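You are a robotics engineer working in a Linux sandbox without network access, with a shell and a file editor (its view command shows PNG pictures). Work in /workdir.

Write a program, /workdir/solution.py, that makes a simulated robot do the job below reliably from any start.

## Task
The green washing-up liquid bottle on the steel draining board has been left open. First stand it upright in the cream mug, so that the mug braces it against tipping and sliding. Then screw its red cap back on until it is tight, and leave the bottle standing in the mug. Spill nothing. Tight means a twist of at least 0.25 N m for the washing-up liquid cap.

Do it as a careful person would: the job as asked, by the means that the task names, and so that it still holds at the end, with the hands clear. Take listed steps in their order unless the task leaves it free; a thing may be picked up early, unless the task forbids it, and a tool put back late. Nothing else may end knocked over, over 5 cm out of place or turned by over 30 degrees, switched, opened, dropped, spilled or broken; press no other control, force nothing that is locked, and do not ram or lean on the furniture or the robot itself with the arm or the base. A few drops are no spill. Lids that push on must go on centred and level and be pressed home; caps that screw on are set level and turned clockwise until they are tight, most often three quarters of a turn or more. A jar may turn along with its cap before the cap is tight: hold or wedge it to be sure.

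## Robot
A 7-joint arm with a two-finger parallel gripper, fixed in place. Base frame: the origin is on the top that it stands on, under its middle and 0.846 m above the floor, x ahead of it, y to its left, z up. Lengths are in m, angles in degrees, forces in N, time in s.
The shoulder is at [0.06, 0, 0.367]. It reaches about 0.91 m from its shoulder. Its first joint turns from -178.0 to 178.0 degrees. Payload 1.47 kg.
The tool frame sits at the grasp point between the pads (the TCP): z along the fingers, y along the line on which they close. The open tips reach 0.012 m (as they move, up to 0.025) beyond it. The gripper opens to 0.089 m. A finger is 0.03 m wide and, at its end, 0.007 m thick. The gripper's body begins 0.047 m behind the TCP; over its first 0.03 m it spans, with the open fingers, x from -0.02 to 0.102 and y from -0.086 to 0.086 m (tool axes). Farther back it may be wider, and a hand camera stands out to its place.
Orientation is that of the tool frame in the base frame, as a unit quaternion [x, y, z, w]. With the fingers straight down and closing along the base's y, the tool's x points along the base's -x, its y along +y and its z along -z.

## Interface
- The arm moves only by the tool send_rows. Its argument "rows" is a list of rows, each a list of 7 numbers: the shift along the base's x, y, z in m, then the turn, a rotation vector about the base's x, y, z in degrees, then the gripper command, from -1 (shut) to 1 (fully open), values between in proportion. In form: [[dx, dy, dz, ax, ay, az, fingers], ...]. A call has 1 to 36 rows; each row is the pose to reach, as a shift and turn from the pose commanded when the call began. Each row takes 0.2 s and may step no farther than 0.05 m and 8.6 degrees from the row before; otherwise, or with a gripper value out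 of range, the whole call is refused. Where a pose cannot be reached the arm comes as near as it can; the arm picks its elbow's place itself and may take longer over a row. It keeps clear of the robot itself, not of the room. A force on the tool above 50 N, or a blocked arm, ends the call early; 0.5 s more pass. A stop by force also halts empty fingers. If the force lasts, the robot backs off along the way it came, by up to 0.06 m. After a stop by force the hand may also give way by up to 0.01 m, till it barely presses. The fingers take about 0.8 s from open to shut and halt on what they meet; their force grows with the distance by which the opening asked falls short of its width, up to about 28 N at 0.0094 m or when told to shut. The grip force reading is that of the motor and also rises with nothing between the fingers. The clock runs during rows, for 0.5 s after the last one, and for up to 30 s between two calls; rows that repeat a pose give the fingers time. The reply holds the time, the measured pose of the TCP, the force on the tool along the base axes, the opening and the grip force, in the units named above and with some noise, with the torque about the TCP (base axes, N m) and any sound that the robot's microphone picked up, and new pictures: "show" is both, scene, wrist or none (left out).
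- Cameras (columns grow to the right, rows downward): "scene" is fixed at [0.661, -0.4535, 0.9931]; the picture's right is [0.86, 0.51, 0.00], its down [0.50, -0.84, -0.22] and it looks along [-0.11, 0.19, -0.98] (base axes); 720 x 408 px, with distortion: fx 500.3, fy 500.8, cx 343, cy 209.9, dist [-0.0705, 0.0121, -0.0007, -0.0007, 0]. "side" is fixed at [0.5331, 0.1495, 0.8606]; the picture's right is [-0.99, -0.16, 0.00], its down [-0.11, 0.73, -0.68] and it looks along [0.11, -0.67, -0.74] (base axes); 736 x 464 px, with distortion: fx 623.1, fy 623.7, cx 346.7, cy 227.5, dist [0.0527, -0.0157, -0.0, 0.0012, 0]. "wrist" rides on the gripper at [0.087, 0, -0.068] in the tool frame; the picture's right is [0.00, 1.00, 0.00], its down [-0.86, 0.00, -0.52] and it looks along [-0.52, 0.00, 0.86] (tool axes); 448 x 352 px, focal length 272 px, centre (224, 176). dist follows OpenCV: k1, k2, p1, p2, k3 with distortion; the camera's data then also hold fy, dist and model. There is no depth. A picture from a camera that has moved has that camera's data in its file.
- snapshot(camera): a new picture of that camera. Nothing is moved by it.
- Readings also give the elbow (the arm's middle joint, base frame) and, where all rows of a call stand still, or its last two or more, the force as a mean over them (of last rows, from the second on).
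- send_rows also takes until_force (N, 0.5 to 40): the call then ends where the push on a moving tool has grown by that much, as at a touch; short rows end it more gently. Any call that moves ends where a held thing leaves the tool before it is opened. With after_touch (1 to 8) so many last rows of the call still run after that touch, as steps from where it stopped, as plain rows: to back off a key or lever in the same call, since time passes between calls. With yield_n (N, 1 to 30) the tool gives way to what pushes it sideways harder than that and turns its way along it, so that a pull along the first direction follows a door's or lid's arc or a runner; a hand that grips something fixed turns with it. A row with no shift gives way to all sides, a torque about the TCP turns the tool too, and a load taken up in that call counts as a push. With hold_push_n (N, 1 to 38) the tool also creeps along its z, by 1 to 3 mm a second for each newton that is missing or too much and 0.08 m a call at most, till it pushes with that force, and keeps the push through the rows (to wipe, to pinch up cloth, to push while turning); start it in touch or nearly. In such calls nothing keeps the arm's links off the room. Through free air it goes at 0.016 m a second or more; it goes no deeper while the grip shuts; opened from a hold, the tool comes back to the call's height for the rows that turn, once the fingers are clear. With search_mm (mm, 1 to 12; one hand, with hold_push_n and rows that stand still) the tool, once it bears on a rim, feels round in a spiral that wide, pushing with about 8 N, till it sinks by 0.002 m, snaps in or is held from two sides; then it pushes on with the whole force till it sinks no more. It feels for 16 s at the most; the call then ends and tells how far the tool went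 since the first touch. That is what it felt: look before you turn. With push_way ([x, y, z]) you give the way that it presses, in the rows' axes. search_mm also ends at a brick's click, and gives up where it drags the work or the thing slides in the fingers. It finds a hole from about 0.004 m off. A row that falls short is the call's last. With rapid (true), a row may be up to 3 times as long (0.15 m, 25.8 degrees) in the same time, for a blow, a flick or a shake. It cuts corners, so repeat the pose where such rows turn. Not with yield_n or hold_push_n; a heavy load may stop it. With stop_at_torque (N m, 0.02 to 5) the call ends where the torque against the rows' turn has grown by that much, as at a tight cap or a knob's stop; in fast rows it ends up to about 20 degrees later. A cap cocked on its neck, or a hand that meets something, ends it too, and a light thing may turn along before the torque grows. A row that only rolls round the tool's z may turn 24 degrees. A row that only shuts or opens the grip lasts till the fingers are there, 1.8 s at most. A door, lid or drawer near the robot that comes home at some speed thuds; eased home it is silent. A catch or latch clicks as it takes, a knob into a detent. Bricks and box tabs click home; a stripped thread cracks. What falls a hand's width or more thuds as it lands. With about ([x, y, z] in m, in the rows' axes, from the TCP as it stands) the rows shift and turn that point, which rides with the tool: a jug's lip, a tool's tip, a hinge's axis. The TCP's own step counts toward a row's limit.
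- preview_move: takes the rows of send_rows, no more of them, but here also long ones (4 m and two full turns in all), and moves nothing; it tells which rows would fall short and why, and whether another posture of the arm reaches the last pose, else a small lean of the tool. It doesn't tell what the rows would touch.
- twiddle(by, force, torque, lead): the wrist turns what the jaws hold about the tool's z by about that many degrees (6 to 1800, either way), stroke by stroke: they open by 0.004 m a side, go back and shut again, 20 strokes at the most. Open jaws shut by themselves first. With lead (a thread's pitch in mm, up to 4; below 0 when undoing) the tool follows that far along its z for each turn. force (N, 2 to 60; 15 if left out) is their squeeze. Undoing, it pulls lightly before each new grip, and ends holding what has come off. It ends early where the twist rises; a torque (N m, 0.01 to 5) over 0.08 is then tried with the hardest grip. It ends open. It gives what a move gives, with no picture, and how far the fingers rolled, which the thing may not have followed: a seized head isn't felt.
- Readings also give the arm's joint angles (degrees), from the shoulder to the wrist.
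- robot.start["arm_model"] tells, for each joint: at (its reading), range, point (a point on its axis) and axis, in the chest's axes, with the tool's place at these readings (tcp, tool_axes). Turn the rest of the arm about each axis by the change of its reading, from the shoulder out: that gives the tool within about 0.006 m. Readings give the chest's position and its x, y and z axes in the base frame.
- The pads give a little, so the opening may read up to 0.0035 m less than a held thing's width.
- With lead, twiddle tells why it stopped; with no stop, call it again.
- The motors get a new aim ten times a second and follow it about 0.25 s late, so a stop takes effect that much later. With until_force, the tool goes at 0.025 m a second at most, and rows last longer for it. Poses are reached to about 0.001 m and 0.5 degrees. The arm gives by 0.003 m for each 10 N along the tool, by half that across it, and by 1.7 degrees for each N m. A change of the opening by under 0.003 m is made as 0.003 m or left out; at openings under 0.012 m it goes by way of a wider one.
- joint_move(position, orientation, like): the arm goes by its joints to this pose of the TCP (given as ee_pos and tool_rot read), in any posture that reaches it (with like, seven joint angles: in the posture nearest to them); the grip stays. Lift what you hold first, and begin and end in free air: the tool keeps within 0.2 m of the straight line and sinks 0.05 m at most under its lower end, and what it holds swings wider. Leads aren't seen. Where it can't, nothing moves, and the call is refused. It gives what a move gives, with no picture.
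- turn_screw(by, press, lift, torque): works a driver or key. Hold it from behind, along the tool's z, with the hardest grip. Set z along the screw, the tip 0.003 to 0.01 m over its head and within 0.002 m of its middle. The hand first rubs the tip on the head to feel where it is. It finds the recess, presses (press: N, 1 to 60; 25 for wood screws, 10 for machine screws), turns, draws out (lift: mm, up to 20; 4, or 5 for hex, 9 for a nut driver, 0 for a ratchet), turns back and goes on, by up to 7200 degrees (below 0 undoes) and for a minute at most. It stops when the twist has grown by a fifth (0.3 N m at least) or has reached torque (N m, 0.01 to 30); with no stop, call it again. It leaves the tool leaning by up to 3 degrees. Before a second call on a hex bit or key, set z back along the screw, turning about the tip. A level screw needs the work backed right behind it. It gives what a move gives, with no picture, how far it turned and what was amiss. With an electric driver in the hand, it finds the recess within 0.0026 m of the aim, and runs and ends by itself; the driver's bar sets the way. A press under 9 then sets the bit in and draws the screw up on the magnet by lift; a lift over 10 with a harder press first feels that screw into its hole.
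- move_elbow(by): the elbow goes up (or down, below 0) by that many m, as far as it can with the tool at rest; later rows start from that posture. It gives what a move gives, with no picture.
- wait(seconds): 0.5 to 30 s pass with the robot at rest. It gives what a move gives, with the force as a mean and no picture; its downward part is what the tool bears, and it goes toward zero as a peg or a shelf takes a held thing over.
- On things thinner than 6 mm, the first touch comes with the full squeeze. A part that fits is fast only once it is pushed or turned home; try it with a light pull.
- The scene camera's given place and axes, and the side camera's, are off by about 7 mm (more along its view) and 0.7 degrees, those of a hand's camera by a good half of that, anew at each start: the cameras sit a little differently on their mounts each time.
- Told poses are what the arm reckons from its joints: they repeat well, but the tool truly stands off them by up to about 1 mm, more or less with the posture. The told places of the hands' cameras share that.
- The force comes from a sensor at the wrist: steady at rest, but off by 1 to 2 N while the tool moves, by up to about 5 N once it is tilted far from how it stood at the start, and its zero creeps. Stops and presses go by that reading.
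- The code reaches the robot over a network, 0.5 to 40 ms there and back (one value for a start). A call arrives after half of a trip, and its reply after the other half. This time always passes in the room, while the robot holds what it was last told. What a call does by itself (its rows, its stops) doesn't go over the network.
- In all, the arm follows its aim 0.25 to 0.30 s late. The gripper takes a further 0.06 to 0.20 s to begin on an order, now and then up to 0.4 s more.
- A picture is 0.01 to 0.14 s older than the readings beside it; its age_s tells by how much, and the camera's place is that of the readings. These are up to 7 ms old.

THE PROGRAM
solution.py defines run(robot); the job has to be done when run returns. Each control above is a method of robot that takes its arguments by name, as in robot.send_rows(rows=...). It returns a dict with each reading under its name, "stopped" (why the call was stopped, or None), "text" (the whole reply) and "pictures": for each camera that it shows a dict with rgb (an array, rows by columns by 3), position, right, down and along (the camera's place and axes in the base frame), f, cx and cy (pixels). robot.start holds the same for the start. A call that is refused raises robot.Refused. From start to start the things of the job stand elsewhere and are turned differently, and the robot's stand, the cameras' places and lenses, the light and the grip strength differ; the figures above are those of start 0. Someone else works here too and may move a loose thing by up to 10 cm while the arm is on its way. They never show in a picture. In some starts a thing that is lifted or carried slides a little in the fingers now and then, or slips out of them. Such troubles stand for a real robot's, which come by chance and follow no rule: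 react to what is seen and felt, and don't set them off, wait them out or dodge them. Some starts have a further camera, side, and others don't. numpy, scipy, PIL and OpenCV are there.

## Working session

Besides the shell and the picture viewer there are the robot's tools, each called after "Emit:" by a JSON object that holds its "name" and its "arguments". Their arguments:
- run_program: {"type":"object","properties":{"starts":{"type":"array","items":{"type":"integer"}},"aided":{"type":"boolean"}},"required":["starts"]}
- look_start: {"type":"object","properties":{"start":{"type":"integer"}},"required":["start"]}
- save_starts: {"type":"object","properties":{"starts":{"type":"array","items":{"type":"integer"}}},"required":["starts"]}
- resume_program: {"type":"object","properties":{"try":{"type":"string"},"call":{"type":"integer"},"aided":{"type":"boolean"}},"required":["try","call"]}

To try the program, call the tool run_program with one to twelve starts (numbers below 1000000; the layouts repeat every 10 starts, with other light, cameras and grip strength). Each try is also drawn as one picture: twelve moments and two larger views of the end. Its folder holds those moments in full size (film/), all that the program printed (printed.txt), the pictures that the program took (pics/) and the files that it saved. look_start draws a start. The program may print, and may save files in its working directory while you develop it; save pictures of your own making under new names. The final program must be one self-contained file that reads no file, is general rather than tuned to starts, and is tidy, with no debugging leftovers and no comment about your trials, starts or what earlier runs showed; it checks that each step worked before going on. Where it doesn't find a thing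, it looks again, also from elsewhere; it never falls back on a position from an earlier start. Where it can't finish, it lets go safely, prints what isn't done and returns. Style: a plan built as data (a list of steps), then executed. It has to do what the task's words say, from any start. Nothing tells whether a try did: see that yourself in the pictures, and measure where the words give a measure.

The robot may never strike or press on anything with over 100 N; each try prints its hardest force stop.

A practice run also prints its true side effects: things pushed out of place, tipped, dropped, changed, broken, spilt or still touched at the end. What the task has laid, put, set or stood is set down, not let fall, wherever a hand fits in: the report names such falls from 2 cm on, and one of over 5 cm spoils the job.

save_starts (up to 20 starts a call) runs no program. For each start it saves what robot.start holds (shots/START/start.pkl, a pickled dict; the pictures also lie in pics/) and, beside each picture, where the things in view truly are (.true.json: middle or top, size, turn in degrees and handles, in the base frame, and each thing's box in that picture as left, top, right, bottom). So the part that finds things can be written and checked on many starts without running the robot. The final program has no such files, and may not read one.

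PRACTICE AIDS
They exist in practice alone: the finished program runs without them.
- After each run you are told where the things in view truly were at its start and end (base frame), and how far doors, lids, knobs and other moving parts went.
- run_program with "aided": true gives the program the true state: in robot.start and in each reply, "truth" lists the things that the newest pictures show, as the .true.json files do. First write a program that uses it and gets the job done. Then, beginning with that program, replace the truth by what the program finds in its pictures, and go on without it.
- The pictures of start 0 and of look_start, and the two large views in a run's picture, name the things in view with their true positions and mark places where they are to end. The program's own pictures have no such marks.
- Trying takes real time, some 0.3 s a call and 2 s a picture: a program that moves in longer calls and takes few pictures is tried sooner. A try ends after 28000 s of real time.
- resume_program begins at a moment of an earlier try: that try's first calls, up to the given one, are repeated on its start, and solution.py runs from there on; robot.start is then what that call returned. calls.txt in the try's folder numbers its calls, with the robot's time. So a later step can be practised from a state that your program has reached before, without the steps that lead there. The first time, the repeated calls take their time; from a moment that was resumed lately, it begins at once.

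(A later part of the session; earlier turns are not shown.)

```bash
cd /workdir && sed -n 440,887p solution.py
```

```text
        With give, the hand also yields by that share to what pushes it sideways.
        """
        (point, rot), force = self.arm.measured(self.at), self.force()
        self.lead = self.lead + at_height(gain * (self.point - point) + give * force / self.STIFFNESS, 0)
        self.lead = self.lead + self.way() * (push - force[2]) / self.STIFFNESS
        self.lean = Rotation.from_rotvec(gain * (self.rot * rot.inv()).as_rotvec()) * self.lean

    def go(self, hold=2):
        self.arm.move(self.point + self.lead, self.lean * self.rot, self.at, step=0.004, hold=hold)

    def relax(self):
        self.lead, self.lean = np.zeros(3), Rotation.identity()
        self.go(hold=1)


# ---------------------------------------------------------------- the job

Load = namedtuple("Load", "name tilt height standoff widths home")
NO_LOAD = Load(None, 30, TRAVEL, 0.0, None, None)


class Job:
    """The steps of the job, and what is known so far about the things."""

    # Degrees: a stroke with the cap gripped, a brisk row under the full push, and what the mug may turn in all.
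    STROKE, FLICK, MUG_LEEWAY = 84.0, 23.5, 22.0
    NECK_WIDTHS = (0.010, 0.028)
    CAP_WIDTHS = (0.026, 0.033)
    CAP_OFFSETS = sorted(((along, across) for along in (0, 1.3, -1.3, 2.6, -2.6) for across in (0, 2, -2)),
                         key=np.linalg.norm)
    VANTAGES = [(0, 0), (0.06, -0.1), (0.08, 0.1), (-0.08, -0.1), (-0.04, 0.14)]

    def __init__(self, robot):
        self.robot, self.arm = robot, Arm(robot)
        self.load, self.mount = NO_LOAD, np.zeros(6)
        self.mug = self.handle = self.first_handle = self.cap = None
        self.bottle = self.belly = self.heading = self.cap_top = None
        self.twisted = self.mug_turn = 0.0

    # Looking

    def wrist_view(self):
        return View(self.arm.reply["pictures"]["wrist"], self.mount)

    def view(self, place, swing=0.0, short=0.0, lift=0.0):
        """Aim the hand camera at a place from above, as far as reach and shelf allow."""
        arm, load, azimuth = self.arm, self.load, bearing(place) + swing
        rot = attitude(azimuth, load.tilt)
        short += load.standoff + 0.0025 * (load.tilt - 30)
        lens = at_height(place, load.height + lift + rot.apply(LENS - CORNER)[2]) - short * level(azimuth)
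        arm.rise_to(load.height)
        arm.straighten()
        if load is NO_LOAD:
            arm.opening = FULLY_OPEN
            if arm.wound_up():
                arm.unwind()
        arm.move(within_reach(clear_of_shelf(lens, 0.06), rot, LENS), rot, LENS,
                 step=0.03 if load is NO_LOAD else 0.02, hold=2, show="wrist")
        return self.wrist_view()

    def leads(self, see, last_seen):
        """Places where a thing may be: where it last was, then what wider views suggest."""
        if last_seen is not None:
            yield last_seen
        self.view(ASIDE)
        circle = see(View(self.robot.snapshot(camera="scene")["pictures"]["scene"]), BOARD_MIDDLE, BOARD_HALF)
        if circle:
            yield circle.middle
        for vantage in BOARD_MIDDLE + self.VANTAGES:
            circle = see(self.view(vantage, lift=0.34 - self.load.height), vantage, 0.25)
            if circle:
                yield circle.middle

    def find(self, name, see, last_seen, **pose):
        """A sighting of a thing from right above it."""
        for place in self.leads(see, last_seen):
            for _ in range(3):
                circle = see(self.view(place, **pose), place, 0.13)
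                if not circle:
                    break
                if apart(circle.middle, place) < 0.02:
                    return circle
                place = circle.middle
        raise Failed(f"the {name} is nowhere to be seen")

    def look_in_mug(self, capped, swing=0.0):
        """Measure the mug and the bottle in it; returns the view."""
        rim = self.find("mug", see_mug, self.mug, swing=swing)
        self.mug, view = rim.middle, rim.view
        if capped:
            top = see_cap(view, self.mug, 0.04, MUG_FLOOR + CAP_TOP)
        else:
            top = see_collar(view, self.mug, 0.04, MUG_FLOOR + COLLAR)
        if not top:
            raise Failed(f"no {'capped' if capped else 'open'} bottle stands in the mug")
        self.bottle = top.middle
        self.belly, self.heading = see_belly(view, self.bottle, MUG_FLOOR)
        self.handle = see_handle(view, self.mug)
        self.cap_top = placed_by_size(top, CAP_RADIUS)[2] if capped else None
        return view

    def held_cap(self, view):
        """The middle of the held cap's lower rim, in the tool frame."""
        self.check_load()
        corner, rot = self.arm.measured()
        disc = see_cap(view, corner[:2], 0.012, corner[2] + CAP_GRIP)
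        top = disc and placed_by_size(disc, SHADED_CAP_RADIUS)
        if not disc or abs(top[2] - disc.z) > 0.006:
            raise Failed("the cap has shifted in the hand")
        return CORNER + rot.inv().apply(top - CAP_HEIGHT * UP - corner)

    def bottle_in_mug(self):
        return apart(self.bottle, self.mug) < MUG_RADIUS

    # Handling

    def bottle_tilt(self):
        return max(least_tilt(at_height(self.bottle, TRAVEL), 28), least_tilt(at_height(self.mug, CARRY), 0))

    def work_tilt(self):
        return least_tilt(at_height(self.mug, TRAVEL), self.STROKE / 2)

    def press_tilt(self):
        return least_tilt(at_height(self.mug, TRAVEL), self.STROKE / 2, range(22, 60, 2))

    def take(self, name, tilt, height, standoff, widths):
        """Note what the fingers have just shut on, and where it came from."""
        self.load = Load(name, tilt, height, standoff, widths, (self.arm.point(), self.arm.rot))
        self.check_load()

    def check_load(self):
        if not self.arm.holds(*self.load.widths):
            raise Failed(f"the {self.load.name} is not in the hand")

    def release(self):
        self.load = NO_LOAD
        self.arm.grip(HALF_OPEN)

    def grip_neck(self, azimuth, tilt):
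        arm, above = self.arm, at_height(self.bottle, TRAVEL - 0.015)
        arm.opening = HALF_OPEN
        arm.move(clear_of_shelf(above, 0.06, level(azimuth)), attitude(azimuth, tilt), hold=2, show="wrist")
        collar = see_collar(self.wrist_view(), self.bottle, 0.015, least=0.15)
        if not collar or apart(collar.middle, self.bottle) > 0.005:
            raise Failed("the bottle is not under the hand")
        arm.move(at_height(self.bottle, BOARD + NECK_GRIP), step=0.012, hold=1)
        arm.grip(0)

    def grip_cap(self, azimuth):
        """Take hold of the cap where it sits on the bottle; returns a press that starts from there."""
        arm = self.arm
        arm.opening = HALF_OPEN
        arm.move(at_height(self.bottle, TRAVEL), attitude(azimuth, self.work_tilt()))
        arm.move(at_height(self.bottle, self.cap_top - CAP_GRIP), step=0.01, hold=2)
        press = Press(arm, CORNER)
        arm.grip(0)
        if not arm.holds(*self.CAP_WIDTHS):
            raise Failed("the cap is not between the fingers")
        return press

    def plan_cap_grip(self):
        """Azimuth, tilt and fingertip place for the cap that best keep clear of mug and bottle."""
        posts = [(self.mug, MUG_RADIUS + MUG_WALL / 2, MUG_RIM), (self.bottle, BELLY_LONG, MUG_FLOOR + MOUTH)]
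        posts += [(self.mug + reach * level(self.handle)[:2], HANDLE_WIDTH, HANDLE_TOP + 0.005)
                  for reach in (0.05, HANDLE_REACH - HANDLE_WIDTH)]
        outline, over_mug, options = hand_outline() - CORNER, at_height(self.mug, TRAVEL), []
        for tilt, behind in ((self.work_tilt(), 0.001), (15, 0.005), (0, 0.009)):
            if tilt < 30 and widest_swing(over_mug, tilt, 90) < self.STROKE / 2:
                continue
            limit = widest_swing(at_height(self.cap, TRAVEL), tilt, 70)
            for swing in range(-limit, limit + 1):
                azimuth = bearing(self.cap) + swing
                grip = at_height(self.cap, BOARD + CAP_HEIGHT - CAP_GRIP) - behind * level(azimuth)
                gap = clearance(grip + attitude(azimuth, tilt).apply(outline), posts)
                cost = 0.1 * abs(swing) + (self.work_tilt() - tilt) + 4000 * max(0.0, 0.018 - gap)
                options.append((cost, azimuth, tilt, behind))
        return min(options)[1:]

    def stand_bottle(self, wanted):
        """Lift the bottle a little by its cap and set it in the mug's middle with this heading."""
        arm = self.arm
        for attempt in range(5):
            self.look_in_mug(capped=True)
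            goal = self.mug - 0.002 * level(wanted)[:2]
            turn = axis_gap(wanted, self.heading)
            if abs(turn) < 8 and apart(goal, self.bottle) < 0.0015 + 0.0004 * attempt:
                return
            self.grip_cap(bearing(self.mug) - turn / 2)
            z = arm.point()[2]
            arm.rise_to(z + 0.004, hold=2)
            arm.move(at_height(goal, z + 0.004), about(UP, turn) * arm.rot, step=0.004, hold=1)
            arm.feel_down(z - 0.004)
            self.release()
        raise Failed("the bottle does not stand as it should")

    def wedge_bottle(self):
        """Bear down on the cap, lean the bottle on its heel and swing its belly into the mug's wall.

        Returns the press and the bottle's axis, from its foot to the cap.
        """
        arm = self.arm
        azimuth = bearing(self.mug) + axis_gap(self.heading, bearing(self.mug))
        heel = at_height(self.bottle, MUG_FLOOR) - FOOT_LONG * level(azimuth)
        lean = -0.012 * level(azimuth)
        rot = attitude(azimuth, self.press_tilt()) * about([0, 0, 1], -90)
        arm.opening = 0
        arm.move(at_height(self.bottle, TRAVEL + 0.005), rot, EDGE, turn=8)
        arm.straighten()
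        arm.move(at_height(self.bottle, MUG_FLOOR + CAP_TOP + 0.006), rot, EDGE, step=0.01, hold=2)
        press = Press(arm, EDGE)
        if not arm.feel_down(MUG_FLOOR + CAP_TOP - 0.008, EDGE):
            raise Failed("the cap is not under the fingertips")
        press.point[2] = arm.point(EDGE)[2]
        press.trim(10, gain=0)
        press.go()
        press.trim(LIGHT_PUSH)
        press.point += lean
        press.go()
        axis = CAP_TOP * UP + lean
        for push, turn in ((FIRM_PUSH - 2, 0), (FIRM_PUSH, 0), (FIRM_PUSH, 22), (FIRM_PUSH, 12)):
            press.trim(push)
            swing = about(UP, -turn)
            press.point, press.rot, axis = heel + swing.apply(press.point - heel), swing * press.rot, swing.apply(axis)
            press.go()
        if abs(press.push() - FIRM_PUSH) > 6:
            raise Failed("the bottle does not bear the push")
        return press, axis

    def twist_cap(self, degrees, **options):
        """Give the cap one brisk turn under the full push, easing off as the arm stiffens on its way round.

        Returns whether a torque that was asked for ended it.
        """
        press, axis = self.wedge_bottle()
        arm, half, before, felt = self.arm, (FIRM_PUSH + FULL_PUSH) / 2, press.rot, False
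        course = [(half, 0), (FULL_PUSH, 0), (FULL_PUSH, min(degrees, self.FLICK))]
        course += [(push, degrees) for push in (FULL_PUSH, FULL_PUSH, half, FIRM_PUSH)]
        poses = [(press.point + press.lead_for(push - 0.07 * turn), press.lean * about(axis, -turn) * before)
                 for push, turn in course]
        press.rot = about(axis, -degrees) * before
        try:
            felt = arm.follow(poses, EDGE, rapid=True, **options)
            if not felt:
                press.relax()
        except Failed as reason:
            print(f"The twist ended early: {reason}")
        self.twisted += np.degrees((arm.rot * before.inv()).magnitude())
        arm.move(arm.point(EDGE) - at_height(axis, 0), at=EDGE, step=0.003)
        arm.move(at_height(arm.point(EDGE), TRAVEL + 0.005), at=EDGE, step=0.004)
        return felt

    def let_go(self):
        """After a failure: put a carried thing back where it came from, and lift the hand clear."""
        arm, load, self.load = self.arm, self.load, NO_LOAD
        if load is not NO_LOAD and arm.holds(*load.widths):
            home, rot = load.home
            if apart(home, arm.point()) > 0.01:
                arm.rise_to(load.height)
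                arm.move(within_reach(clear_of_shelf(at_height(home, load.height), 0.11), rot), rot, step=0.02)
                arm.move(at_height(arm.point(), home[2] + 0.025), step=0.005, until_force=3.0)
                arm.move(at_height(home, arm.point()[2]), step=0.015)
            arm.feel_down(home[2] - 0.002, step=0.002)
        elif load is not NO_LOAD:
            setattr(self, load.name, arm.point()[:2])
        if arm.holds(0.005, FULLY_OPEN):
            self.release()
        arm.rise_to(TRAVEL, step=0.01)

    # Steps

    def survey(self):
        view = View(self.robot.start["pictures"]["scene"])
        circles = [see(view, BOARD_MIDDLE, BOARD_HALF) for see in (see_mug, see_collar, see_cap)]
        self.mug, self.bottle, self.cap = (circle and circle.middle for circle in circles)

    def calibrate(self):
        rims = []
        for pose in (dict(swing=55), dict(short=0.05, lift=0.05), dict(swing=-55)):
            rims.append(self.find("mug", see_mug, self.mug, **pose))
            self.mug = rims[-1].middle
        self.mount = fit_mount(rims)

    def find_bottle(self):
        collar = self.find("bottle", see_collar, self.bottle)
        self.bottle = collar.middle
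        self.belly, self.heading = see_belly(collar.view, self.bottle, BOARD)

    def turn_bottle(self):
        """Turn the bottle where it stands until the fingers can reach the flat sides of its neck."""
        for _ in range(4):
            ahead, tilt = bearing(self.bottle), self.bottle_tilt()
            limit = widest_swing(at_height(self.bottle, TRAVEL - 0.015), tilt, 62)
            wanted = axis_gap(self.heading, ahead)
            if abs(wanted) <= limit:
                return
            side, beyond = np.sign(wanted), min(limit, (abs(wanted) - limit) / 2)
            self.grip_neck(ahead + side * limit, tilt)
            self.arm.move(self.arm.point(), attitude(ahead - side * beyond, tilt), turn=5)
            self.release()
            self.find_bottle()
        raise Failed("the bottle does not turn")

    def pick_bottle(self):
        """Lift the bottle by its tapered neck; a grip that narrows shows that it has slid, and is renewed."""
        arm = self.arm
        for spare_tries in (2, 1, 0):
            ahead, tilt = bearing(self.bottle), self.bottle_tilt()
            self.grip_neck(ahead + axis_gap(self.heading, ahead), tilt)
            self.take("bottle", tilt, CARRY, 0.05, self.NECK_WIDTHS)
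            width = arm.reply["width"]
            arm.rise_to(BOARD + NECK_GRIP + 0.025, step=0.008, hold=2)
            self.check_load()
            if arm.reply["width"] > width - 0.001 or not spare_tries:
                break
            self.let_go()
            self.find_bottle()
        arm.move(clear_of_shelf(arm.point(), 0.11), step=0.015)

    def place_bottle(self):
        """Lower the bottle by touch, since it may have slid in the fingers; where it meets the rim, try aside."""
        arm, standing = self.arm, MUG_FLOOR + NECK_GRIP
        for outward in (0.0, -0.004, -0.008, 0.004):
            self.mug = self.find("mug", see_mug, self.mug).middle
            arm.move(at_height(self.mug, CARRY) + outward * level(bearing(self.mug)), step=0.02, hold=1)
            self.check_load()
            if not arm.feel_down(standing + 0.03, force=4.5, step=0.005):
                break
        else:
            raise Failed("the bottle does not pass the mug's rim")
        if not arm.feel_down(standing - 0.01, step=0.002):
            raise Failed("the mug's floor was not to be felt")
        self.release()

    def check_bottle(self):
        self.look_in_mug(capped=False)
        self.first_handle = self.handle

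    def pick_cap(self):
        arm = self.arm
        self.cap = self.find("cap", see_cap, self.cap).middle
        azimuth, tilt, behind = self.plan_cap_grip()
        rot, behind = attitude(azimuth, tilt), behind * level(azimuth)
        arm.opening = HALF_OPEN
        arm.move(at_height(self.cap, TRAVEL) - behind, rot)
        arm.move(at_height(self.cap, BOARD + 0.035) - behind, hold=2, show="wrist")
        disc = see_cap(self.wrist_view(), self.cap, 0.03)
        if not disc or apart(disc.middle, self.cap) > 0.01:
            raise Failed("the cap is not under the hand")
        arm.move(at_height(disc.middle, BOARD + CAP_HEIGHT - CAP_GRIP) - behind, step=0.008, hold=1)
        arm.grip(0)
        self.take("cap", tilt, TRAVEL, 0.01, self.CAP_WIDTHS)
        arm.rise_to(TRAVEL)
        self.check_load()

    def set_cap(self):
        """Lower the cap over the neck; where it lands on the mouth instead, try a little aside."""
        arm = self.arm
        for along, across in self.CAP_OFFSETS:
            hold = self.held_cap(self.look_in_mug(capped=False, swing=self.STROKE / 2))
            aim = at_height(self.bottle, MUG_FLOOR + MOUTH + 0.006)
            aim += MM * (along * level(self.heading) + across * level(self.heading + 90))
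            arm.home_in(aim, at=hold, step=0.012)
            self.check_load()
            if arm.feel_down(MUG_FLOOR + THREAD - 0.008, hold) and arm.point(hold)[2] < MUG_FLOOR + THREAD + 0.005:
                self.release()
                return
        raise Failed("the cap does not go over the neck")

    def screw_cap(self):
        """Turn the cap stroke by stroke under a light push, until the bottle turns along."""
        self.look_in_mug(capped=True)
        for _ in range(8):
            press, before = self.grip_cap(bearing(self.bottle) + self.STROKE / 2), self.heading
            press.trim(LIGHT_PUSH, gain=0)
            press.go()
            for _ in range(2):
                press.trim(LIGHT_PUSH, give=0.7)
                press.rot = about(UP, -self.STROKE / 2) * press.rot
                press.go()
            press.point[2] = self.arm.measured()[0][2] + 0.0005
            press.relax()
            self.release()
            self.look_in_mug(capped=True)
            if axis_gap(before - self.STROKE / 2, self.heading) > 0 and self.cap_top < MUG_FLOOR + CAP_TOP + 0.003:
                return
        raise Failed("the cap does not seat")

    def tighten(self):
        """Twist the cap home, then again until the wrist feels it tight or the weighted mug turns along."""
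        for clear_turn in (9, 7, 5, 3):
            self.stand_bottle(bearing(self.mug) + 35)
            before = self.handle
            leeway = np.clip(self.MUG_LEEWAY - axis_gap(self.first_handle, before), 10, self.FLICK)
            if self.twisted < self.FLICK:
                felt = self.twist_cap(self.FLICK - self.twisted + leeway)
            else:
                felt = self.twist_cap(leeway, stop_at_torque=TIGHT)
            self.look_in_mug(capped=True)
            self.mug_turn += axis_gap(before, self.handle)
            if felt or self.mug_turn >= clear_turn:
                return
        raise Failed("the cap never felt tight")

    def withdraw(self):
        if apart(self.bottle, self.belly) > 0.004 or apart(self.bottle, self.mug) > 0.018:
            self.stand_bottle(self.heading)
        self.view(ASIDE, lift=0.05)


Step = namedtuple("Step", "aim action tries resume_at unless", defaults=[None])

PLAN = [
    Step("look for the bottle, the mug and the cap", Job.survey, 1, Job.survey),
    Step("calibrate the hand camera on the mug's rim", Job.calibrate, 5, Job.calibrate),
    Step("find the bottle", Job.find_bottle, 2, Job.find_bottle),
    Step("turn the bottle to suit the hand", Job.turn_bottle, 4, Job.find_bottle, unless=Job.bottle_in_mug),
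    Step("pick up the bottle", Job.pick_bottle, 8, Job.find_bottle, unless=Job.bottle_in_mug),
    Step("stand the bottle in the mug", Job.place_bottle, 4, Job.find_bottle, unless=Job.bottle_in_mug),
    Step("see the bottle standing in the mug", Job.check_bottle, 3, Job.find_bottle),
    Step("pick up the cap", Job.pick_cap, 8, Job.pick_cap),
    Step("set the cap on the neck", Job.set_cap, 4, Job.pick_cap),
    Step("screw the cap down", Job.screw_cap, 2, Job.pick_cap),
    Step("tighten the cap", Job.tighten, 3, Job.tighten),
    Step("leave the bottle upright and take the hand away", Job.withdraw, 2, Job.withdraw),
]


def run(robot):
    job, failures, index = Job(robot), Counter(), 0
    while index < len(PLAN):
        step = PLAN[index]
        try:
            if not (step.unless and step.unless(job)):
                step.action(job)
            index += 1
        except (Failed, robot.Refused) as reason:
            print(f"Could not {step.aim}: {reason}")
            try:
                job.let_go()
            except (Failed, robot.Refused) as reason:
                print(f"Could not let go as planned: {reason}")
            failures[index] += 1
            if failures[index] >= step.tries:
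                print("Not done: " + "; ".join(left.aim for left in PLAN[index:]))
                return
            index = [other.action for other in PLAN].index(step.resume_at)
    print("The bottle stands in the mug with its cap tight.")
```

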